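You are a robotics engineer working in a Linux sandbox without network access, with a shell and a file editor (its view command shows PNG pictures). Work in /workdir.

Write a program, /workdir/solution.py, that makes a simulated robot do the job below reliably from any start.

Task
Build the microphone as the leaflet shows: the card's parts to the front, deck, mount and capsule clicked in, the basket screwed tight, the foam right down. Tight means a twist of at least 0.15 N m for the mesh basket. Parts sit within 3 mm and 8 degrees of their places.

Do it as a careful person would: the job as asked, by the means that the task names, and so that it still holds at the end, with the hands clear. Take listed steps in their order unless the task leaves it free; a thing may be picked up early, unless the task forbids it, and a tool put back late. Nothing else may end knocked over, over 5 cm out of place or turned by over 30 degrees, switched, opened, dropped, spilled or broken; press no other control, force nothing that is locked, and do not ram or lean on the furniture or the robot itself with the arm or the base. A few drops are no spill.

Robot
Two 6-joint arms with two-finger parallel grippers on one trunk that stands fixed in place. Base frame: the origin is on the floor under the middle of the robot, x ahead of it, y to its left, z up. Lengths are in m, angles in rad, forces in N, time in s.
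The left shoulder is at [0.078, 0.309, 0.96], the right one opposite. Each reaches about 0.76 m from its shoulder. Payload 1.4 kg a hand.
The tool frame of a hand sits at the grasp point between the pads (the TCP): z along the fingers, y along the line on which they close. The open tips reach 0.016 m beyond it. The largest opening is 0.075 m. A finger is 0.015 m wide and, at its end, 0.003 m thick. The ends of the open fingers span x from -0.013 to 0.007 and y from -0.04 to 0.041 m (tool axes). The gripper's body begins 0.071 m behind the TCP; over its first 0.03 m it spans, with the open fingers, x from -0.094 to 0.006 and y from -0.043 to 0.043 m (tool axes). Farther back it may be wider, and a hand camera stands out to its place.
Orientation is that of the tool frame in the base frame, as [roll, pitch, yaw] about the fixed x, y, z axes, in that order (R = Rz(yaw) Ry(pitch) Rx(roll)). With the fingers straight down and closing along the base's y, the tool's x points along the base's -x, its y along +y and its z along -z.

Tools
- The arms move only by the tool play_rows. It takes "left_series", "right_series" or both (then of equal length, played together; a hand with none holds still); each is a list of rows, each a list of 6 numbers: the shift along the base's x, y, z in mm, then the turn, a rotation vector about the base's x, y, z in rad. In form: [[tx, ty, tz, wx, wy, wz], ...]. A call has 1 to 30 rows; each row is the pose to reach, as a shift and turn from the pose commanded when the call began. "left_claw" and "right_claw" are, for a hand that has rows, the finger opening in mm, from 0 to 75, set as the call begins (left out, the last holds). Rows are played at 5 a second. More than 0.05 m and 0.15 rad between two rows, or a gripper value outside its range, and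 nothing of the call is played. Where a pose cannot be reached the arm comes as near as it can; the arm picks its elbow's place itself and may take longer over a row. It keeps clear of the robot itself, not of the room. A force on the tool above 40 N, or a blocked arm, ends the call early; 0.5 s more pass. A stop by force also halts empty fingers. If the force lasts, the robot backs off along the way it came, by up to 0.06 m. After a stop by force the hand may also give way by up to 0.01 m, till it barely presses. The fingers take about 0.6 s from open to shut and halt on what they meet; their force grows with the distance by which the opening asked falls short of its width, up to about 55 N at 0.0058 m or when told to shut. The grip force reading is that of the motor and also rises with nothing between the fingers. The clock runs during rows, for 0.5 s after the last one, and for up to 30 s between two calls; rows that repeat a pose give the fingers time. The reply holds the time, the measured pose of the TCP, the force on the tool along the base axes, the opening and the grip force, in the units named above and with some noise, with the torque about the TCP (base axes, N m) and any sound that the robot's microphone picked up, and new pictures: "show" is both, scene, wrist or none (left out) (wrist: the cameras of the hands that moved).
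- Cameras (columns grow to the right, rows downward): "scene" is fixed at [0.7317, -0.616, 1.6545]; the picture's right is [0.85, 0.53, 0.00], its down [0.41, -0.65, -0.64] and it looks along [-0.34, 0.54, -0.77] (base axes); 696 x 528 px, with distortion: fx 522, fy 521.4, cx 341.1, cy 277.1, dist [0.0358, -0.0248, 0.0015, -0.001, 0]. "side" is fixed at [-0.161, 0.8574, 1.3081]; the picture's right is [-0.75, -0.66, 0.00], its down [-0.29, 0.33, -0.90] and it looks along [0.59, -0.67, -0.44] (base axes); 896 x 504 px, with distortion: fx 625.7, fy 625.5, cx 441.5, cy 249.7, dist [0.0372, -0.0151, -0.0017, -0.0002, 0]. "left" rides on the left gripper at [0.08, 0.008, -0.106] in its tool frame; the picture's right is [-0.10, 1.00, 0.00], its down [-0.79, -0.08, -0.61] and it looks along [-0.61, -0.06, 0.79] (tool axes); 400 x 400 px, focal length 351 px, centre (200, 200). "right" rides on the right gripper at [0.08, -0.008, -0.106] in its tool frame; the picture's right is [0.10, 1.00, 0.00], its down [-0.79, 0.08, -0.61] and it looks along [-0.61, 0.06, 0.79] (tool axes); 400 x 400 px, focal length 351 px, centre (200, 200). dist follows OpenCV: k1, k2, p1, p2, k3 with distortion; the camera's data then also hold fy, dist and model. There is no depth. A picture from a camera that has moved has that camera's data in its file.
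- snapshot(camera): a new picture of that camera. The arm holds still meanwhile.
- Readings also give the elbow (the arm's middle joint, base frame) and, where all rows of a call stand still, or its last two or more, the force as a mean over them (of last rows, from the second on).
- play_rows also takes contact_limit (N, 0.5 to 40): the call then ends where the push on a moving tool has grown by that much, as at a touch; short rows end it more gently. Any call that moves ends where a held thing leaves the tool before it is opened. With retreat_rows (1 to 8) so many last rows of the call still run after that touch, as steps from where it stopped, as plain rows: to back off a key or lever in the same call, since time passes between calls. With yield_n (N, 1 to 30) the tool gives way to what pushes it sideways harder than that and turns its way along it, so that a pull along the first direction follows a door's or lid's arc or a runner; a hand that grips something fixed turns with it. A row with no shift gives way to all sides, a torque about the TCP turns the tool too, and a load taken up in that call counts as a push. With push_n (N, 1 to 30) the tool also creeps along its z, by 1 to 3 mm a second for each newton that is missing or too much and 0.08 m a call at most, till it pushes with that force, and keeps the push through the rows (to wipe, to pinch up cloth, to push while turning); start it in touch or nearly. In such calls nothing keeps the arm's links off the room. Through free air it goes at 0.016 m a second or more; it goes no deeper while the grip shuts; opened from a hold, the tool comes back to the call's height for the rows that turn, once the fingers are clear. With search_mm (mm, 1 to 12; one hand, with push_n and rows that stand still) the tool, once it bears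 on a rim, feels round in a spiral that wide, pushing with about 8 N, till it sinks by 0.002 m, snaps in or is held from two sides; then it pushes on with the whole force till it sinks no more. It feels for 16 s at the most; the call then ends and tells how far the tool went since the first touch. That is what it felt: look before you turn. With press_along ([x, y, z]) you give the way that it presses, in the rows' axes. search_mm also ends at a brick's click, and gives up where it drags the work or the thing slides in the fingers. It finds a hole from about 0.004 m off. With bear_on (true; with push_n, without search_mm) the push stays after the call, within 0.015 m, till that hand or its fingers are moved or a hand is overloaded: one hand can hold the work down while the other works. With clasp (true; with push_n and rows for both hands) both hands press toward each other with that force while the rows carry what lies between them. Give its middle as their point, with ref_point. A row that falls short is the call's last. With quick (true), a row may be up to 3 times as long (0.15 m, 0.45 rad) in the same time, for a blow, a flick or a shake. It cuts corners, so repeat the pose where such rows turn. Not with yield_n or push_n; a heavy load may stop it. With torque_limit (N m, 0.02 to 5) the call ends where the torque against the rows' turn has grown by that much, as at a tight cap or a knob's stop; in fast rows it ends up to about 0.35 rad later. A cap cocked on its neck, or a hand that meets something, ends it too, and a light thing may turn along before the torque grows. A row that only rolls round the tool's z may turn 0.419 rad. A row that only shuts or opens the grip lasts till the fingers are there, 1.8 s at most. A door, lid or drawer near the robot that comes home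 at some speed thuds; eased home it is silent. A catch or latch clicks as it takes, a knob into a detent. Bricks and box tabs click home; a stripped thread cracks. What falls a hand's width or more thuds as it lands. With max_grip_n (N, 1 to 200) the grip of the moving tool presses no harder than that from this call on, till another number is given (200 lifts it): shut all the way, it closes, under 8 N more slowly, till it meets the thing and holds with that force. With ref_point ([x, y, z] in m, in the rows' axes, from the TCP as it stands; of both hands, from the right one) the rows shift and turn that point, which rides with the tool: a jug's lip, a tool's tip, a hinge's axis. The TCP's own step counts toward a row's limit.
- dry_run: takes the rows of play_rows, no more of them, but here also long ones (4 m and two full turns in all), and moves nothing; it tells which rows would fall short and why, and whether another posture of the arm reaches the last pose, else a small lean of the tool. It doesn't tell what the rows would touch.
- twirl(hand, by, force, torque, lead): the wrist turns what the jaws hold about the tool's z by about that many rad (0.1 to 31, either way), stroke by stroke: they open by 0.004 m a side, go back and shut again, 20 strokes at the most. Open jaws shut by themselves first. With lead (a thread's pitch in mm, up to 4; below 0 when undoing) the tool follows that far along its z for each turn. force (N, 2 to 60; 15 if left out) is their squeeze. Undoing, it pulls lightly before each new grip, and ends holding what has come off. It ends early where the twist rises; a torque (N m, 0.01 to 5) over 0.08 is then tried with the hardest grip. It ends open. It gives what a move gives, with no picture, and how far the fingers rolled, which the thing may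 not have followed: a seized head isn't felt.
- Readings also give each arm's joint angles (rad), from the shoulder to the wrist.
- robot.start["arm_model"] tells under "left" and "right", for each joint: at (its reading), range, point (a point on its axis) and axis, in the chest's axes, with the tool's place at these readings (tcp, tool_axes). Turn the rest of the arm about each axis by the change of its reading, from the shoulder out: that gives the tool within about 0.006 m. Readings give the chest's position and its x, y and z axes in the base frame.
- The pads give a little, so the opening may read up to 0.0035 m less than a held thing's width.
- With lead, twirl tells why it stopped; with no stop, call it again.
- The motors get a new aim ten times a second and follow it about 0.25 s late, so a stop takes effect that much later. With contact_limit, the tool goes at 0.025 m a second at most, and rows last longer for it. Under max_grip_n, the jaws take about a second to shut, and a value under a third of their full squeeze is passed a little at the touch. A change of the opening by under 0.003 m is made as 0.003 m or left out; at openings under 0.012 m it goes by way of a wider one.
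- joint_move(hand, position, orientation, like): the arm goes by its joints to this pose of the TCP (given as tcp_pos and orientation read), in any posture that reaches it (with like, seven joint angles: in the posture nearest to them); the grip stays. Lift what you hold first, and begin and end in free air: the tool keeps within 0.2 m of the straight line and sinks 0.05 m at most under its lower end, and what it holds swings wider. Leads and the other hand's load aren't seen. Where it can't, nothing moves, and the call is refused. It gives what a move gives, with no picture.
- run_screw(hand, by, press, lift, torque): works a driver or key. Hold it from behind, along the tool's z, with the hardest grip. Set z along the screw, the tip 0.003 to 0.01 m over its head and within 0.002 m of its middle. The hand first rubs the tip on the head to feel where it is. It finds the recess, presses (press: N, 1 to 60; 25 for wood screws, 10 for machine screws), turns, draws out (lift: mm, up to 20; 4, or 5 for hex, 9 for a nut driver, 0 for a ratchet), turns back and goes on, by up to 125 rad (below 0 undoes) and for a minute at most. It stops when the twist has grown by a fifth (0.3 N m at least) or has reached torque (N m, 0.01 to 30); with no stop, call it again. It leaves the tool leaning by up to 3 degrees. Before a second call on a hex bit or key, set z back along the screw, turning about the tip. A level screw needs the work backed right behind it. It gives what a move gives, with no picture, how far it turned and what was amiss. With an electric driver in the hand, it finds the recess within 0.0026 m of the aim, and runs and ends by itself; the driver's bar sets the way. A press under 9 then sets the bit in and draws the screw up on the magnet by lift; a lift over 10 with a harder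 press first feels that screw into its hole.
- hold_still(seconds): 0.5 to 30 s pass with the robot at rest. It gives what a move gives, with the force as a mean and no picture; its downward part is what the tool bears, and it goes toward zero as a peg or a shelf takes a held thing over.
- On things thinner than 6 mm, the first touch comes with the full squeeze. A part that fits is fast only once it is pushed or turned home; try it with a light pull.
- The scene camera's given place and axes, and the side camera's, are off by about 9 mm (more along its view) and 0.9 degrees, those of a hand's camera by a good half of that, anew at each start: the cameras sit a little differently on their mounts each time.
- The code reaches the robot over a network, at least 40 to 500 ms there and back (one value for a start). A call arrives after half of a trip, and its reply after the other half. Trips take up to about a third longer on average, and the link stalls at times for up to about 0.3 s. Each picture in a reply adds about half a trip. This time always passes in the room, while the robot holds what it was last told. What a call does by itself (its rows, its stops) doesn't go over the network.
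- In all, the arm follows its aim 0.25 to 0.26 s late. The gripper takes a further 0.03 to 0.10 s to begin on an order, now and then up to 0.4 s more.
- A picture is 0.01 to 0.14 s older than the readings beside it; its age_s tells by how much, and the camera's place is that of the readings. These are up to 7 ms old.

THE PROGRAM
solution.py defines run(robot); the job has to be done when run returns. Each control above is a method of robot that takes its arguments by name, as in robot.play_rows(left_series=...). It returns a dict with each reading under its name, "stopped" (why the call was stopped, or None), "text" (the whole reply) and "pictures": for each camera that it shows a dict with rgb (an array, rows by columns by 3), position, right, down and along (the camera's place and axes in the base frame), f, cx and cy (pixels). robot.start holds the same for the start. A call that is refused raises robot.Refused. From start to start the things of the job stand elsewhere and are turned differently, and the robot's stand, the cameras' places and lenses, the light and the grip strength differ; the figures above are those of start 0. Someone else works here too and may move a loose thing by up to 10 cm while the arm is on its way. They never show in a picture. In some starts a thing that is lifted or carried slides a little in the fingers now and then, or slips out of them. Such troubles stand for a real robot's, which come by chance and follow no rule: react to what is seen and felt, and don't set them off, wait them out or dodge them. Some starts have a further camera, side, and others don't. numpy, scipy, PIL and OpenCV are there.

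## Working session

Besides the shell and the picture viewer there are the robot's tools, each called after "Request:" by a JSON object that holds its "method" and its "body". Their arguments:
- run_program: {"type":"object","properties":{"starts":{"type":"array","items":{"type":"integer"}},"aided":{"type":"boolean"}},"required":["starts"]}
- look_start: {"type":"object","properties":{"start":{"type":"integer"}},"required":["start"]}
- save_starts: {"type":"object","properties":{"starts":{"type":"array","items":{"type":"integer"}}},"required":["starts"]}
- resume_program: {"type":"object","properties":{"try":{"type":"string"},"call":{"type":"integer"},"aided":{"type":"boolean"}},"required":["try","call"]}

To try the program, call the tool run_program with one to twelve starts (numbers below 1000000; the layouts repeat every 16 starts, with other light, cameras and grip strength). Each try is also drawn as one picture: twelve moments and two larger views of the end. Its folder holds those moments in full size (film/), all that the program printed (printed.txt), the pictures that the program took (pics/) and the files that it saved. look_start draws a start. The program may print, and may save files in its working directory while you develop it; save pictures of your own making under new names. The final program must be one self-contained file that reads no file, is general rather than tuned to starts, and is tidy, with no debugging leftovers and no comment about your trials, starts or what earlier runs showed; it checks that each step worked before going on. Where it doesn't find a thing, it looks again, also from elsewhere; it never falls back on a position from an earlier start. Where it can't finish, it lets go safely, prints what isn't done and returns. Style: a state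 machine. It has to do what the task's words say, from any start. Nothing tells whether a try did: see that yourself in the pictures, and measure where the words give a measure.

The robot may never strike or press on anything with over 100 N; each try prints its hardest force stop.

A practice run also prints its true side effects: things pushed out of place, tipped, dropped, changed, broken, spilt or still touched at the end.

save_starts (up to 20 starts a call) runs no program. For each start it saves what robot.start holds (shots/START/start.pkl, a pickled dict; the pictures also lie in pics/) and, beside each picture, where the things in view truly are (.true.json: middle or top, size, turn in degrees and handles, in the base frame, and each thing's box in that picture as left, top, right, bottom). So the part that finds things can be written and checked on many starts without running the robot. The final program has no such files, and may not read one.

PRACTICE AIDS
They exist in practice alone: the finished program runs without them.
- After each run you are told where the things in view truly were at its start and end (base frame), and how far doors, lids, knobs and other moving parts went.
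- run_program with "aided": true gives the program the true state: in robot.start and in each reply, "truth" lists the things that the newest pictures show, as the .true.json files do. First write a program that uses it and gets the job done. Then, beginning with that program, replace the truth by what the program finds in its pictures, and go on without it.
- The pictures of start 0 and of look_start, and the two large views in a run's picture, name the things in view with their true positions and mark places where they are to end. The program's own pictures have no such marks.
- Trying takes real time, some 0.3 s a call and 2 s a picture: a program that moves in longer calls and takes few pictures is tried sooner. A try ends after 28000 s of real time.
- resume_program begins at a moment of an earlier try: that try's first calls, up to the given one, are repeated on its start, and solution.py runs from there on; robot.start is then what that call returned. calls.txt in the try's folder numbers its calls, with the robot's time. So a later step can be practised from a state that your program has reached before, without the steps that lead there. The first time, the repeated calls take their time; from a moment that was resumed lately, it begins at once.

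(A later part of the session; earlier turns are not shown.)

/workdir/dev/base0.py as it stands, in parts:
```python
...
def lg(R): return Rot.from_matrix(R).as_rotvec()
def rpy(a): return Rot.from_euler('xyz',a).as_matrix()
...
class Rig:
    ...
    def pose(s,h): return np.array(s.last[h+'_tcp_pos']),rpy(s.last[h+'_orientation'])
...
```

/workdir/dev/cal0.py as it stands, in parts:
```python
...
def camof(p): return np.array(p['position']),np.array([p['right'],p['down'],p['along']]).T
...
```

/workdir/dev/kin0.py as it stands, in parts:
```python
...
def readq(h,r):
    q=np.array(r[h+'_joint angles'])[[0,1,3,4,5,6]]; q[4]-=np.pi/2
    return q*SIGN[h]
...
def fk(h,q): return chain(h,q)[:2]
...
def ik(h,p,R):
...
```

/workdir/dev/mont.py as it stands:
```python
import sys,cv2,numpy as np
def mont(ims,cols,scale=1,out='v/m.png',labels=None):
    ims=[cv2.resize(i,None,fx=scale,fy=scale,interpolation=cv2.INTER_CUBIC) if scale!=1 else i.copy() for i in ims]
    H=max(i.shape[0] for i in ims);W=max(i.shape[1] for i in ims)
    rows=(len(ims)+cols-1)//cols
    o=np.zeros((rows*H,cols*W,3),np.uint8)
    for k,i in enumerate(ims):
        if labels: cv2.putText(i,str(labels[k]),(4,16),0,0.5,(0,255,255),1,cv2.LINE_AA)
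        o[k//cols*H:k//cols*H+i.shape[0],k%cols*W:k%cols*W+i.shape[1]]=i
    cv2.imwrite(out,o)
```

```bash
cd /workdir; cat runs/006_start11/printed.txt
```

```text
dither 8 1.6 [-0.3  0.7 -8.7  6.6 -4.4 -5.7]
dither 14 1.6 [-2.3  1.7 -4.7  6.6 -4.4 -3.7]
dither 14 1.3 [-2.3  1.7 -4.7  6.6 -2.4 -3.7]
ilc 0 [-0.3  3.7 -3.7 -3.4  2.6  3.3] [1.6 0.1 0.8]
ilc 1 [-0.3  0.7  2.3  1.6  2.6  3.3] [-0.7 -0.6 -1.5]
ilc 2 [ 1.7  0.7  3.3 -5.4  4.6  1.3] [ 0.1 -0.1 -0.7]
ilc 3 [ 1.7  0.7  3.3 -1.4  4.6  1.3] [-0.5 -0.3 -1.4]
dither 8 1.6 [ 4.7 -1.2 10.2 -5.7 10.4 -1.5]
dither 14 1.6 [ 2.7  0.8  7.2 -2.7  8.4 -1.5]
dither 14 1.3 [ 1.7  0.8  5.2 -2.7  8.4  0.5]
ilc 0 [ 2.7 -1.2  5.2 -5.7 -3.6 -2.5] [-0.4  1.4 -0.7]
ilc 1 [ 1.7  2.8  3.2  4.3 -2.6 -1.5] [-1.9  0.6 -2.4]
ilc 2 [-4.3 -1.2  1.2 -0.7 -0.6 -1.5] [ 0.3 -1.5  0.1]
ilc 3 [ 1.7  2.8  0.2 -2.7  1.4  0.5] [ 0.5  0.5 -0.8]
dither 8 1.6 [ 2.9 -2.2  9.8 -7.3 -8.  -0.1]
dither 14 1.6 [ 2.9 -1.2  7.8 -4.3 -4.  -0.1]
dither 14 1.3 [-4.1 -1.2  5.8 -2.3  1.  -0.1]
ilc 0 [ 2.9 -2.2  5.8 -6.3  3.  -2.1] [-0.1  0.5 -0.7]
ilc 1 [-0.1  2.8  7.8 -2.3  1.  -0.1] [-1.3 -0.4 -3.4]
ilc 2 [-0.1 -2.2  0.8  2.7 -3.  -4.1] [-0.8  0.2  0.3]
ilc 3 [-0.1 -1.2  0.8 -0.3  1.  -0.1] [-0.1 -0.2  0.2]
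dither 8 1.6 [-3.8 -0.9 10.2  4.4 -7.3 -7.3]
dither 14 1.6 [-1.8 -0.9  8.2  4.4 -0.3 -3.3]
dither 14 1.3 [ 5.2 -0.9  6.2  2.4  3.7 -3.3]
ilc 0 [ 5.2  9.1  8.2 -0.6 -0.3  3.7] [-2.6  1.4 -5.9]
ilc 1 [ 0.2  2.1 -5.8  2.4 -0.3  1.7] [0.9 0.5 1. ]
ilc 2 [-3.8 -2.9 -0.8 -2.6 -5.3 -7.3] [ 1.  -0.6  1.5]
ilc 3 [ 3.2 -0.9  1.2  1.4  1.7  3.7] [-0.9  0.8 -0.2]
touch [ 9.  -0.3  2.8] [0.1, 0.0, 2.7] [ -0.8 -23.7 -23.5  20.4  19.1  13.9]
F 3 [-1.1, 0.3, 0.7] [-0.4 -0.5  0.1] dq [-2.  2.  1.  2.  2.  2.] tip [-0.8 -1.5 -1.1] Fmodel [ 0.2 -0.3  2.7  0.2  0.5 -0.3]
F 6 [-0.9, -0.8, 2.7] [-0.4 -0.3  0.3] dq [ 0.  2. 10.  2.  2.  2.] tip [-4.4 -1.8 -3.2] Fmodel [ -4.1  -1.4   4.9   3.3 -10.1  -0. ]
F 10 [-0.7, -0.6, 7.3] [-0.1  0.8 -0.1] dq [-2.  4. 10.  2.  2.  2.] tip [-4.4 -2.7 -4. ] Fmodel [-3.4 -1.5  8.6  3.4 -8.8 -0.1]
F 15 [-1.7, 0.3, 12.5] [0.  0.3 0.2] dq [-2.  5. 12.  2.  2.  2.] tip [-5.3 -3.1 -4.9] Fmodel [ -4.   -1.7  13.3   4.1 -10.6  -0.1]
F 20 [0.6, -0.9, 16.3] [-0.2  0.5  0.3] dq [-2.  7. 12.  2.  2.  2.] tip [-5.7 -3.2 -5.7] Fmodel [-3.4 -1.5 18.1  3.7 -9.5 -0.1]
F 25 [-1.6, -0.6, 22.0] [0.1 0.1 0. ] dq [-2.  7. 12.  2.  2.  2.] tip [-5.7 -3.2 -5.7] Fmodel [-3.4 -1.5 23.1  3.8 -9.6 -0.1]
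F 0 [-2.2, -0.5, -1.0] [ 0.4 -0.5  0. ] dq [0. 4. 8. 2. 3. 2.] tip [-3.9 -1.8 -3.5] Fmodel [-2.7 -0.9 -1.2  1.9 -6.5 -0.1]
touch [ 6.3  3.3 -1.4] [1.6, 0.9, 4.2] [ -1.7 -22.5 -14.3  16.6  -6.   11.8]
F 3 [1.4, 0.7, 3.4] [-0.1  0.6  0.2] dq [ 0.  0.  0. -4.  0.  2.] tip [0.8 0.4 0.6] Fmodel [-0.1  0.   2.8  0.4 -1.  -0.2]
F 6 [0.2, -0.3, 3.8] [ 0.5 -1.4  0.1] dq [0. 0. 0. 0. 0. 0.] tip [0. 0. 0.] Fmodel [-0.  -0.   6.   0.2 -0.5  0. ]
F 10 [-1.1, 0.2, 10.2] [ 0.9 -0.9  0.1] dq [0. 1. 2. 3. 0. 0.] tip [-1.6 -0.6 -1.4] Fmodel [-0.4 -0.2  9.8  0.6 -1.8  0. ]
F 15 [1.0, 1.1, 13.6] [ 0.3 -1.   0.1] dq [-2.  1.  3. 10. -2. -1.] tip [-3.2 -1.7 -2.8] Fmodel [-0.4 -0.7 15.1  1.4 -1.6  0.7]
press ['stops so far: 1', 'stopped in row 9 (right hand): the arm was blocked (hand on something outside); the commanded pose is now the measured one'] stopped in row 9 (right hand): the arm was blocked (hand on something outside); the commanded pose is now the measured one
F 20 [0.8, 0.2, 1.5] [-0.2  1.1 -0.2] dq [ 0.  0.  0. -4.  0.  2.] tip [0.8 0.4 0.6] Fmodel [-0.1  0.  19.8  0.8 -2.4 -0.2]
 ['stops so far: 1'] None
```

```bash
cd /workdir
cat > /tmp/k.py <<'E'
exec(open('dev/cal0.py').read())
np.set_printoptions(precision=1,suppress=True,linewidth=170)
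d=pickle.load(open('runs/006_start11/log.pkl','rb'))
def qp(h,r): return ik(h,r[h+'_tcp_pos'],rpy(r[h+'_orientation']))
L=[l['reply'] for l in d['log'][3:]]
print('still: joint sd',np.std([readq('left',r) for r in L],0)*1e3,'pose sd',np.std([qp('left',r) for r in L],0)*1e3,np.std([r['left_tcp_pos'] for r in L],0)*1e3)
print('diff',np.mean([readq('right',r)-qp('right',r) for r in L],0)*1e3,np.std([readq('right',r)-qp('right',r) for r in L],0)*1e3)
for j in range(6): print(np.unique([r['right_joint angles'][j+(j>1)] for r in L])[:14]*1000)
for l in d['log']:
    if l['tag']=='ilc':
        q=qp('right',l['reply']);print((q-l['qs'][-1])*1e3,'peak lag',(l['qs'][-2]-q)*1e3*np.sign(l['qs'][-2]-l['qs'][0]),(np.array(l['reply']['right_tcp_pos'])-fk('right',l['qs'][-1])[0])*1e3)
d=pickle.load(open('runs/003_start11/log.pkl','rb'))
for h in('left','right'):
  M=[];N=[]
  for l in d['log']:
    r=l['reply']
    if h in r['pictures']:
        C=camof(r['pictures'][h]);R=rpy(r[h+'_orientation']);M.append(np.r_[R.T@(C[0]-r[h+'_tcp_pos']),lg(R.T@C[1])])
        p,R=fk(h,readq(h,r));N.append(np.r_[R.T@(C[0]-p),lg(R.T@C[1])])
  np.set_printoptions(precision=2);print(h,np.mean(M,0)*1e3,np.std(M,0)*1e3,np.mean(N,0)*1e3,np.std(N,0)*1e3)
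E
python3 /tmp/k.py
```

```text
still: joint sd [0.9 2.7 3.6 2.3 0.6 2. ] pose sd [1.1 2.8 3.3 2.4 0.6 2.2] [1.3 0.3 0.3]
diff [-0.1  0.3 -0.1 -0.  -0.   0.1] [0.7 0.9 1.2 1.1 1.1 1. ]
[122. 127. 131. 134. 136. 138. 188. 194. 195. 197. 199. 290. 291. 293.]
[-251. -250. -248.  -54.  -40.  -37.  -35.  -33.  -31.  -17.  -16.  -12.   14.   16.]
[ 967.  997. 1513. 1566. 1567. 1574. 1576. 1578. 1833. 1925. 1930. 1932. 1934. 1936.]
[-515. -511. -508. -501. -312. -134.   40.   42.   44.   47.   52.  398.  604.  606.]
[1222. 1223. 1225. 1227. 1232. 1234. 1236. 1239. 1243. 1244. 1248. 1250. 1251. 1471.]
[-483. -482. -480. -478. -442.  -72.  -70.  -65.  -63.   42.   44.   45.   47.   49.]
[ 0.6  3.5 -3.7 -3.8  4.   2.9] peak lag [ 3.4 16.5 21.7 23.8 21.  17.9] [1.6 0.2 0.9]
[ 0.3  2.  -0.   2.2  3.   2.6] peak lag [ 4.  14.3 21.7 21.2 22.6 20.9] [-0.3 -0.3 -1.1]
[ 1.8 -1.   4.4 -5.4  4.   0.5] peak lag [ 2.8 16.6 15.  27.2 26.3 22.2] [-0.2 -0.  -0.6]
[ 1.6 -0.1  2.9 -0.6  2.2  0.1] peak lag [ 1.2 15.  13.2 28.  29.1 23. ] [-0.7  0.1 -1.1]
[ 2.5 -1.6  5.5 -4.4 -2.9 -2.3] peak lag [ 6.5 21.6 23.5 15.6 19.9 17.3] [-0.7  1.2 -0.9]
[ 0.8  2.3  3.   4.6 -2.  -0. ] peak lag [ 7.5 18.9 26.2 18.9 22.6 17.6] [-1.8  0.3 -2.2]
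[-2.8 -1.9  3.2 -2.  -0.4  0.7] peak lag [ 5.7 20.4 29.7 16.6 23.5 18.4] [-0.1 -0.9 -0.3]
[ 0.9  3.  -1.2 -1.5 -0.1  0.1] peak lag [ 5.  16.6 26.4 16.4 23.8 20.5] [ 0.6  0.5 -0.5]
[ 4.4 -3.7  7.2 -5.6  4.6 -0.1] peak lag [ 8.4 23.7 25.2 25.6 21.6 15.1] [-0.8  0.7 -0.8]
[-0.5  1.   7.8 -1.8  3.1 -0.5] peak lag [ 6.4 21.3 31.6 28.1 23.1 17.6] [-1.4 -0.9 -2.9]
[ 0.  -2.6 -0.   4.2 -2.1 -3.2] peak lag [ 6.9 22.1 31.5 24.4 18.8 20.4] [-1.   0.1  0.6]
[ 0.9  0.4  0.8 -1.3  0.8  0.4] peak lag [ 7.7 21.3 33.1 27.2 18.7 20.8] [ 0.   0.2 -0.3]
[ 5.   9.2  7.5  0.2 -0.1  3.4] peak lag [ 9.  29.2 25.5 19.8 17.1 18.4] [-2.6  1.2 -5.7]
[ 1.2  2.2 -5.2  1.6 -0.2  1.7] peak lag [10.4 31.3 21.  19.  17.5 20.4] [0.8 0.8 0.9]
[-3.3 -2.  -1.6 -1.6 -4.7 -6.7] peak lag [ 6.1 29.3 18.8 19.8 22.4 13.7] [ 0.9 -0.5  1.4]
[ 2.5 -2.2  2.6  0.4  1.3  3.1] peak lag [ 8.1 26.2 22.2 20.3 21.7 16.2] [-1.   0.5 -0.1]
left [  78.6     8.08 -106.82 -497.1  -549.28 1602.08] [0.22 0.51 0.15 0.98 0.87 0.75] [  78.59    8.07 -106.84 -497.   -549.3  1601.99] [0.25 0.5  0.23 1.27 0.88 0.88]
right [  79.56   -7.2  -106.35 -533.21 -486.21 1415.65] [0.32 0.18 0.18 1.08 0.65 0.66] [  79.56   -7.19 -106.39 -533.04 -485.49 1415.5 ] [0.28 0.17 0.16 1.18 0.67 0.83]
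```

```bash
cd /workdir; cat > /tmp/k.py <<'E'
exec(open('dev/cal0.py').read())
np.set_printoptions(precision=1,suppress=True,linewidth=170)
d=pickle.load(open('runs/006_start11/log.pkl','rb'))
def qp(h,r): return ik(h,r[h+'_tcp_pos'],rpy(r[h+'_orientation']))
for l in d['log'][:8]+d['log'][8::6]:
    r=l['reply'];print(r['clock'],(qp('left',r)-l['qc']['left'])*1e3,(np.array(r['left_tcp_pos'])-fk('left',l['qc']['left'])[0])*1e3)
E
python3 /tmp/k.py
```

```text
2.5 [-11.8  14.3 -14.2 -21.   -7.  -30.4] [8.6 0.7 0.3]
5.2 [-11.6  15.4 -14.2 -19.9  -6.5 -23.2] [8.4 0.9 0.2]
6.6 [-10.5  14.9 -13.5 -19.8  -5.5 -22.1] [8.2 0.9 0.1]
9.1 [ -9.7  14.2 -12.6 -20.   -5.5 -21.3] [8. 1. 0.]
10.5 [-10.5  15.5 -13.2 -18.8  -6.1 -22.1] [7.9 0.9 0. ]
14.3 [-10.1  14.3 -11.5 -19.3  -6.1 -21.7] [ 7.6  0.9 -0.2]
15.6 [ -9.9  14.  -11.3 -19.1  -6.1 -21.5] [ 7.5  0.9 -0.2]
19.4 [-12.2  14.  -10.6 -18.   -6.7 -24.8] [ 7.2  0.4 -0.3]
21.6 [-12.   13.7 -10.3 -17.9  -6.7 -24.6] [ 7.1  0.4 -0.3]
33.6 [ -8.4  12.3  -7.1 -17.3  -5.3 -21. ] [ 6.1  0.6 -0.8]
48.2 [ -9.2  10.6  -5.3 -16.4  -5.6 -21.8] [ 5.5  0.3 -0.9]
58.7 [ -8.6   9.2  -4.7 -15.6  -5.6 -21.2] [ 5.1  0.3 -0.8]
74.0 [ -8.    9.5  -3.8 -14.6  -5.2 -18.6] [ 4.7  0.3 -1. ]
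87.0 [ -7.9   7.9  -2.7 -14.1  -5.2 -18.5] [ 4.3  0.2 -1. ]
100.7 [ -8.9   8.   -2.4 -12.3  -4.8 -19.5] [ 3.9 -0.2 -1. ]
114.6 [ -9.1   7.2  -1.8 -12.   -4.9 -19.7] [ 3.7 -0.3 -1. ]
129.7 [ -8.1   6.2  -1.2 -11.7  -4.8 -16.7] [ 3.4 -0.1 -1. ]
144.7 [ -8.3   5.3  -0.6 -11.5  -4.8 -16.9] [ 3.2 -0.2 -1. ]
```

```bash
cd /workdir
python3 - <<'E'
exec(open('dev/cal0.py').read())
d=pickle.load(open('runs/004_start3/log.pkl','rb'))
L=[l for l in d['log'] if l['tag']=='fing' and l['hand']=='left']
print([l['reply']['left_grip_width'] for l in L],[l['reply']['left_gripper_force'] for l in L])
ims=[]
for l in (L[1],L[4]):
    im=l['reply']['pictures']['left']['rgb'][130:,:,::-1]
    im=cv2.resize((255*(np.clip(im/140.,0,1))**.7).astype(np.uint8),None,fx=2.5,fy=2.5,interpolation=cv2.INTER_CUBIC)
    for u in range(0,400,50): cv2.putText(im,str(u),(int(u*2.5),12),0,.4,(0,255,255));im[:20,int(u*2.5)]=255
    for v in range(150,400,50): cv2.putText(im,str(v),(0,int((v-130)*2.5)),0,.4,(0,255,255));im[int((v-130)*2.5),:20]=255
    ims.append(im)
mont(ims,2,1,'v/f.png')
E
```

```text
[0.075, 0.0601, 0.0449, 0.03, 0.0149, 0.0, 0.0745] [0.0, 0.1, 0.0, 0.0, 0.0, 44.5, 0.1]
```

View /workdir/v/f.png

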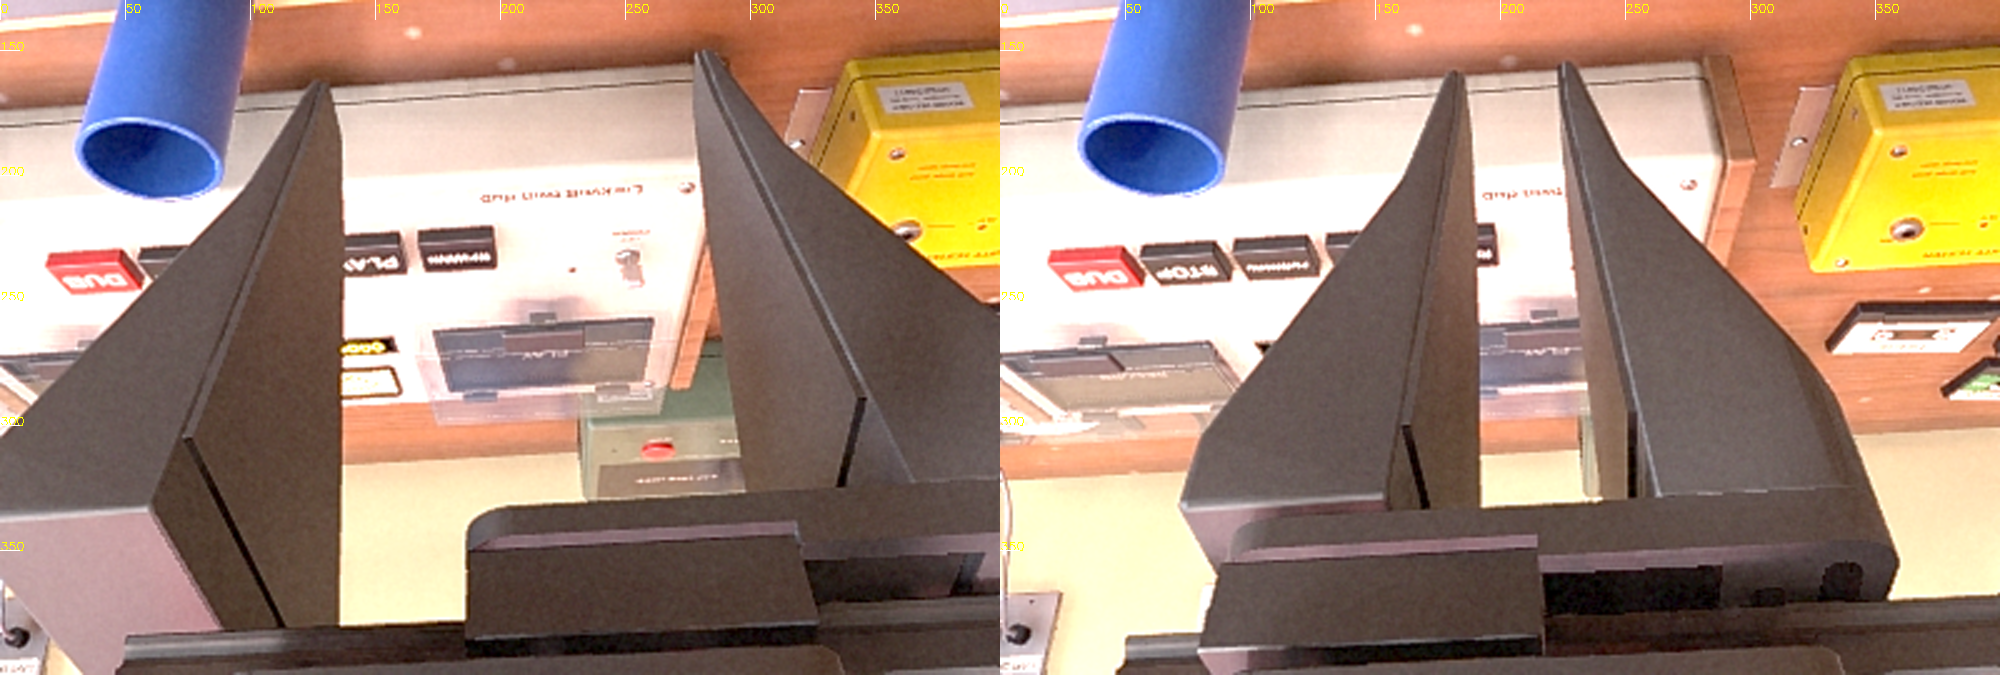

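```bash
cd /workdir && ls dev runs && cat dev/base0.py dev/kin0.py
```

```text
dev:
base0.py
cal.pkl
cal0.py
e1.py
e2.py
e3.py
e4.py
kin0.py
mont.py
show.py

runs:
002_start0
003_start0
003_start11
003_start3
004_start0
004_start3
005_start11
006_start11
import numpy as np, cv2, pickle, time
from scipy.spatial.transform import Rotation as Rot
def rv(v): return Rot.from_rotvec(v).as_matrix()
def lg(R): return Rot.from_matrix(R).as_rotvec()
def rpy(a): return Rot.from_euler('xyz',a).as_matrix()
def unit(v):
    v=np.asarray(v,float); return v/np.linalg.norm(v)
DOWN=np.diag([-1.,1,-1])
def Rz(a): return rv([0,0,a])
def Ry(a): return rv([0,a,0])
def Rx(a): return rv([a,0,0])
class Rig:
    def __init__(s,robot):
        s.r=robot; s.last=robot.start; s.log=[]
        s.cmd={h:s.pose(h) for h in('left','right')}
    def pose(s,h): return np.array(s.last[h+'_tcp_pos']),rpy(s.last[h+'_orientation'])
    def call(s,name,tag='',**k):
        t=time.time()
        r=getattr(s.r,name)(**k)
        s.log.append(dict(name=name,tag=tag,args=k,reply=r,cmd=dict(s.cmd)))
        if 'left_tcp_pos' in r: s.last=r
        return r
    def move(s,h,p,R,step=0.03,astep=0.12,hold=1,tag='',**k):
        p0,R0=s.cmd[h]; d=np.array(p)-p0; w=lg(R@R0.T)
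        n=max(1,int(np.ceil(max(np.linalg.norm(d)/step,np.linalg.norm(w)/astep))))
        if n>28:
            s.move(h,p0+d/2,rv(w/2)@R0,step,astep,0); return s.move(h,p,R,step,astep,hold,tag,**k)
        rows=[list(d*1000*i/n)+list(w*i/n) for i in range(1,n+1)]
        rows+= [rows[-1]]*hold
        rows=[[float(x) for x in r] for r in rows]
        s.cmd[h]=(np.array(p,float),R)
        r=s.call('play_rows',tag,**{h+'_series':rows},**k)
        if r['stopped']: print('STOP',r['stopped']); s.cmd[h]=s.pose(h)
        return r
    def save(s):
        pickle.dump(dict(start=s.r.start,log=s.log),open('log.pkl','wb'))
CAMP={'left':np.array([.08,.008,-.106]),'right':np.array([.08,-.008,-.106])}
CAMA={'left':unit([-.61,-.06,.79]),'right':unit([-.61,.06,.79])}
def look_pose(h,target,dist,R):
    return np.array(target)-R@(CAMP[h]+CAMA[h]*dist)
SIGN={'left':np.array([-1,1,1,1,-1,-1.]),'right':np.ones(6)}
BASE={'left':np.array([.06,.3,.96]),'right':np.array([.06,-.3,.96])}
TOOL=np.array([.044,0,.1663])
QLO=np.array([-2.5,-1.5,0.06,-1.52,-1.5,-2.04]);QHI=np.array([2.5,2.04,3.03,1.52,1.5,2.04])
def readq(h,r):
    q=np.array(r[h+'_joint angles'])[[0,1,3,4,5,6]]; q[4]-=np.pi/2
    return q*SIGN[h]
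def chain(h,q):
    R1=Rz(q[0]);p1=BASE[h];p2=p1+R1@[.02,0,0];R2=R1@Ry(q[1]);p3=p2+R2@[0,0,.264]
    R3=R2@Ry(q[2]-np.pi/2);p4=p3+R3@[.245,0,.06];R4=R3@Ry(q[3]-np.pi/2);p5=p4+R4@[0,0,-.074]
    R5=R4@Rx(-q[4]);R=R5@Rz(-q[5])@DOWN
    pts=np.array([p1,p2,p3,p4,p5,p5]);ax=np.array([[0,0,1],R1[:,1],R1[:,1],R1[:,1],-R4[:,0],R[:,2]])
    return p5+R@TOOL,R,pts,ax
def fk(h,q): return chain(h,q)[:2]
def jac(h,q,at=None):
    p,R,pts,ax=chain(h,q)
    if at is not None: p=at
    return np.vstack([np.cross(ax,p-pts).T,ax.T])
def ik(h,p,R):
    W=np.asarray(p)-R@TOOL-BASE[h];q1=np.arctan2(W[1],W[0]);M=Rz(-q1)@R@DOWN
    q5=np.arcsin(np.clip(M[1,2],-1,1));pit=np.arctan2(M[0,2],M[2,2]);q6=np.arctan2(-M[1,0],M[1,1])
    r=np.hypot(W[0],W[1])-.02+.074*np.sin(pit);z=W[2]+.074*np.cos(pit);L=np.hypot(.245,.06)
    c=(r*r+z*z-.264**2-L*L)/(2*.264*L)
    if abs(c)>1: return None
    b=np.arccos(c);q2=np.arctan2(r,z)-np.arctan2(L*np.sin(b),.264+L*np.cos(b));q3=b+np.arctan2(.06,.245)
    q=np.array([q1,q2,q3,pit+np.pi-q2-q3,q5,q6])
    return q if np.all(q>=QLO) and np.all(q<=QHI) else None
class JRig(Rig):
    def __init__(s,robot):
        super().__init__(robot); s.qc={h:readq(h,robot.start) for h in SIGN}
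    def jrows(s,h,qs,tag='',**k):
        p0,R0=fk(h,s.qc[h]);rows=[]
        for q in qs:
            p,R=fk(h,q);rows.append([float(x) for x in np.r_[(p-p0)*1000,lg(R@R0.T)]])
        s.qc[h]=np.array(qs[-1]);r=s.call('play_rows',tag,**{h+'_series':rows},**k)
        s.log[-1]['qc']=dict(s.qc);s.log[-1]['hand']=h;s.log[-1]['qs']=np.array(qs)
        ex=[x for x in r['text'].split('\n') if not x.startswith(('left_','right_','chest','clock')) and 'allow a turn' not in x]
        if ex or r['stopped']: print(tag,ex,r['stopped'])
        return r
    def lin(s,h,p,R,step=.03,astep=.12,hold=1,**k):
        p0,R0=fk(h,s.qc[h]);d=np.array(p)-p0;w=lg(R@R0.T)
        n=max(1,int(np.ceil(max(np.linalg.norm(d)/step,np.linalg.norm(w)/astep))))
        qs=[ik(h,p0+d*i/n,rv(w*i/n)@R0) for i in range(1,n+1)]
        if any(q is None for q in qs) or n+hold>30: return None
        return s.jrows(h,qs+[qs[-1]]*hold,**k)
def truth(r):
    t=r['truth']; t=t['things'] if isinstance(t,dict) else t
    return {x['name']:x for x in t}
```

```bash
cd /workdir && cat dev/cal0.py dev/mont.py dev/show.py dev/e4.py
```

```text
exec(open('dev/base0.py').read());exec(open('dev/kin0.py').read())
import sys,json;sys.path.insert(0,'dev')
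from mont import mont
from scipy.optimize import least_squares
from scipy import ndimage as ndi
np.set_printoptions(precision=3,suppress=True,linewidth=170)
def camof(p): return np.array(p['position']),np.array([p['right'],p['down'],p['along']]).T
def proj(C,X,f=351.1):
    Y=(X-C[0])@C[1];return Y[...,:2]/Y[...,2:]*f+200
def back(C,uv,z=.769,f=351.1):
    d=np.c_[(uv-200)/f,np.ones(len(uv))]@C[1].T
    return C[0]+d*((z-C[0][2])/d[:,2])[:,None]
def edgepts(rgb):
    g=cv2.GaussianBlur(rgb.astype(np.float32),(0,0),.8)+4
    w=np.log(g[...,0]/g[...,2]);L=np.log(g.mean(2));y=np.log(g[...,1]/g[...,2])
    gx=cv2.Sobel(y,-1,1,0)/8;gy=cv2.Sobel(y,-1,0,1)/8;m=np.hypot(gx,gy)
    e=cv2.Canny((gx*2000).astype(np.int16),(gy*2000).astype(np.int16),60,100,L2gradient=True)
    v,u=np.nonzero(e);n=np.c_[gx[v,u],gy[v,u]]/m[v,u,None];P=np.c_[u,v].astype(float)
    S=lambda im,Q:ndi.map_coordinates(im,[Q[:,1],Q[:,0]],order=1,mode='nearest')
    ok=np.ones(len(P),bool)
    for d in(3,7): ok&=(S(w,P-d*n)<.25)&(S(L,P-d*n)>np.log(48))&(S(y,P-d*n)<.03)
    ok&=(S(L,P+2*n)-S(L,P-3*n)>.1)&(S(y,P+2*n)>.15)
    P,n=P[ok],n[ok]
    G=cv2.GaussianBlur(rgb[...,0].astype(np.float32),(0,0),.7)
    ts=np.arange(-2,2.1,.25);pr=np.array([S(G,P+(t+.5)*n)-S(G,P+(t-.5)*n) for t in ts]).T
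    pr=np.maximum(pr-.6*pr.max(1,keepdims=True),0)+1e-9
    return P+n*((pr@ts)/pr.sum(1))[:,None]+.5,n
def board_truth(d):
    for r in [d['start']]+[l['reply'] for l in d['log']]:
        T=truth(r)
        if 'microphone kit board' in T: t=T['microphone kit board'];return np.array([t['centre'][0],t['centre'][1],np.radians(t['yaw']+90)])
def perturb(C,x): return C[0]+x[:3],rv(x[3:6])@C[1]
def toboard(b,X): return (X-[b[0],b[1],0])@Rz(b[2])
HX,HY=.094,.274
def rect_res(C,b,P,n):
    X=toboard(b,back(C,P));X2=toboard(b,back(C,P+n));d=(X2-X)[:,:2]
    T=np.c_[-n[:,1],n[:,0]];t=(toboard(b,back(C,P+T))-X)[:,:2];ax=np.abs(t[:,1])>np.abs(t[:,0])
    k=np.where(ax,0,1);i=np.arange(len(P));dd=d[i,k]
    return (X[i,k]-np.sign(dd)*np.where(ax,HX,HY))/np.maximum(np.abs(dd),1e-4)
GX,GY=.047,.548/11.2
def gn(f,x,prior,sc,it=4):
    for _ in range(it):
        r=f(x);J=np.array([(f(x+e*1e-5)-r)/1e-5 for e in np.eye(len(x))]).T
        w=1/(1+(r/sc)**2)**2/sc**2
        H=J.T@(J*w[:,None])+np.diag(prior**-2.);x=x-np.linalg.solve(H,J.T@(w*r)+x/prior**2)
    return x,H
def gridobs(rgb,C,b,rng=6):
    g=cv2.GaussianBlur(rgb.astype(np.float32),(0,0),.6)+4
    L=np.log(g.mean(2));mat=((np.log(g[...,0]/g[...,2])<.25)&(L>np.log(48))&(np.log(g[...,1]/g[...,2])<.03))
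    gr=np.hypot(cv2.Sobel(cv2.GaussianBlur(L,(0,0),1.2),-1,1,0),cv2.Sobel(cv2.GaussianBlur(L,(0,0),1.2),-1,0,1))/8
    mat=cv2.erode((mat&(gr<.03)).astype(np.uint8),np.ones((3,3)))
    segs=[]
    for i in(-1,0,1):
        for y in np.arange(-.262,.263,.0245): segs.append(([i*GX,y],[0,1]))
    for j in range(-5,6):
        for x in np.arange(-3.5,4)*.0235: segs.append(([x,j*GY],[1,0]))
    out=[];ts=np.arange(-rng-3,rng+3.01,.5)
    for c,t in segs:
        X=np.c_[np.array(c)+np.linspace(-.01,.01,24)[:,None]*t,np.full(24,.769)]@Rz(b[2]).T+[b[0],b[1],0]
        if ((X-C[0])@C[1])[:,2].min()<.05: continue
        uv=proj(C,X)
        if uv.min()<3 or uv.max()>397: continue
        T=unit(uv[-1]-uv[0]);n=np.array([-T[1],T[0]]);Q=(uv[:,None]+ts[:,None]*n-.5).astype(np.float32)
        ok=cv2.remap(mat,Q[...,0],Q[...,1],cv2.INTER_NEAREST).all(1)
        if ok.sum()<12: continue
        pr=cv2.remap(L,Q[...,0],Q[...,1],cv2.INTER_LINEAR)[ok].mean(0)
        rd=pr[6:-6]-(pr[:-12]+pr[12:]+pr[1:-11]+pr[11:-1])/4;k=rd.argmax()
        if rd[k]<.012 or k<1 or k>len(rd)-2: continue
        o=ts[6+k]+.25*(rd[k-1]-rd[k+1])/(rd[k-1]-2*rd[k]+rd[k+1])
        out.append(np.r_[X[ok].mean(0),proj(C,X[ok].mean(0))+o*n,n])
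    return np.array(out).reshape(-1,7)
def solve_pic(p,b,x=None):
    C=camof(p);P,n=edgepts(p['rgb']);x=np.zeros(6) if x is None else x;prior=np.array([.012]*3+[.05]*3)
    P,n=P[::3],n[::3]
    if len(P)<20: return None
    for sc in(40,15,5,2,1): x,H=gn(lambda x:rect_res(perturb(C,x),b,P,n),x,prior,sc)
    for rng,sc in((8,4),(4,2),(2,.7),(2,.5)):
        G=gridobs(p['rgb'],perturb(C,x),b,rng)
        f=lambda x:np.r_[rect_res(perturb(C,x),b,P,n)*.5,((proj(perturb(C,x),G[:,:3])-G[:,3:5])*G[:,5:]).sum(1)]
        x,H=gn(f,x,prior,sc)
    r=f(x)
    return x,H,np.median(np.abs(r[:len(P)]))*2,np.median(np.abs(r[len(P):])) if len(G) else 9,len(G)
def crops(run,tag,half=60,dz=0,name=None,scale=3):
    d=pickle.load(open(f'runs/{run}/log.pkl','rb'));b=board_truth(d) if 'start0' not in run else np.array([.514,-.121,np.radians(2)]);o=[]
    x0={}
    for i,l in enumerate(d['log']):
        if l['tag']==tag:
            h=l['hand'];p=l['reply']['pictures'][h];T=truth(l['reply'])
            if (name or tag) not in T: continue
            t=T[name or tag];r=solve_pic(p,b);c=proj(perturb(camof(p),r[0]) if r else camof(p),np.array(t['centre'])+[0,0,dz])
            im=cv2.getRectSubPix(p['rgb'][...,::-1].copy(),(2*half,2*half),tuple(map(float,c)))
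            im=cv2.resize(cv2.rotate(im,cv2.ROTATE_180),None,fx=scale,fy=scale,interpolation=cv2.INTER_CUBIC)
            o.append((i,(255*(im/255.)**.75).astype(np.uint8)))
    return o
import sys,cv2,numpy as np
def mont(ims,cols,scale=1,out='v/m.png',labels=None):
    ims=[cv2.resize(i,None,fx=scale,fy=scale,interpolation=cv2.INTER_CUBIC) if scale!=1 else i.copy() for i in ims]
    H=max(i.shape[0] for i in ims);W=max(i.shape[1] for i in ims)
    rows=(len(ims)+cols-1)//cols
    o=np.zeros((rows*H,cols*W,3),np.uint8)
    for k,i in enumerate(ims):
        if labels: cv2.putText(i,str(labels[k]),(4,16),0,0.5,(0,255,255),1,cv2.LINE_AA)
        o[k//cols*H:k//cols*H+i.shape[0],k%cols*W:k%cols*W+i.shape[1]]=i
    cv2.imwrite(out,o)
import pickle,sys,cv2
sys.path.insert(0,'dev')
from mont import mont
def pics(run,tags):
    d=pickle.load(open(f'runs/{run}/log.pkl','rb'));o=[]
    for i,l in enumerate(d['log']):
        if l['tag'] in tags:
            for c,p in l['reply']['pictures'].items(): o.append((i,cv2.rotate(p['rgb'][...,::-1].copy(),cv2.ROTATE_180)))
    return o
def run(robot):
    g=JRig(robot);T=truth(robot.start);rng=np.random.default_rng(1);np.set_printoptions(precision=1,suppress=True,linewidth=170)
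    b=T['microphone kit board']['centre'];h='right'
    D=np.array([4,20,18,20,17,15])*1e-3
    try:
        g.lin('left',[0.2,0.36,1.0],DOWN)
        for k in range(4):
            R=Rz(rng.uniform(0,.8))@Ry(-rng.uniform(.3,1.))@DOWN;p=np.array([.42,-.2,.97])+rng.uniform(-.02,.02,3);qd=ik(h,p,R)
            g.lin(h,p,R,hold=0)
            for n,a in((8,1.6),(14,1.6),(14,1.3)):
                g.jrows(h,[qd+rng.uniform(-.03,.03,6)*[1,.7,.7,.7,1,1]]*2+[qd])
                r=g.jrows(h,[qd+D*[1,1,-1,1,1,1]*a*(-1)**i*(1-.6*i/n) for i in range(n)]+[qd],tag='dith')
                print('dither',n,a,(readq(h,r)-qd)*1e3)
            s=np.sign(rng.uniform(-1,1,6));off=D*s
            for it in range(4):
                r=g.jrows(h,[qd-s*(D+.012)]*2+[qd,qd+off-s*.008,qd+off,qd+off,qd],tag='ilc');e=readq(h,r)-qd;off-=e
                print('ilc',it,e*1e3,(fk(h,readq(h,r))[0]-p)*1e3)
        K=np.array([80,80,80,10,10,10.])
        g.jrows(h,[g.qc[h]]*3,right_claw=0)
        for tilt in(.2,.8):
            R=Rz(.3)@Ry(-tilt)@DOWN;p=np.array([b[0]-.0,b[1]-.205,.77]) if b[0]>.45 else np.array([b[0]-.04,b[1]-.215,.77])
            tip=R@[.003,0,.016]
            g.lin(h,p+[0,0,.2]-tip,R);g.lin(h,p+[0,0,.03]-tip,R)
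            r=g.lin(h,p+[0,0,-.012]-tip,R,step=.005,hold=3);q0=readq(h,r);J=jac(h,q0,fk(h,q0)[0]+tip)[:3]
            print('touch',(fk(h,q0)[0]+fk(h,q0)[1]@[.003,0,.016]-p)*1e3,r['right_contact_force'],(q0-g.qc[h])*1e3)
            for F in(3,6,10,15,20,25,0):
                q=q0+J.T@[0,0,-F]/K;qc=g.qc[h]
                r=g.jrows(h,[qc+(q-qc)*t for t in np.linspace(0,1,6)[1:]]+[q]*4,tag='press');q1=readq(h,r)
                print('F',F,r['right_contact_force'],np.array(r['right_wrist_torque'])*10,'dq',(q1-q0)*1e3,'tip',(J@(q1-q0))*1e3,'Fmodel',np.linalg.solve(jac(h,q1,fk(h,q1)[0]).T,K*(q1-g.qc[h]))*[1,1,1,10,10,10])
                if r['stopped']: break
            g.lin(h,p+[0,0,.2]-tip,R)
    finally: g.save()
```

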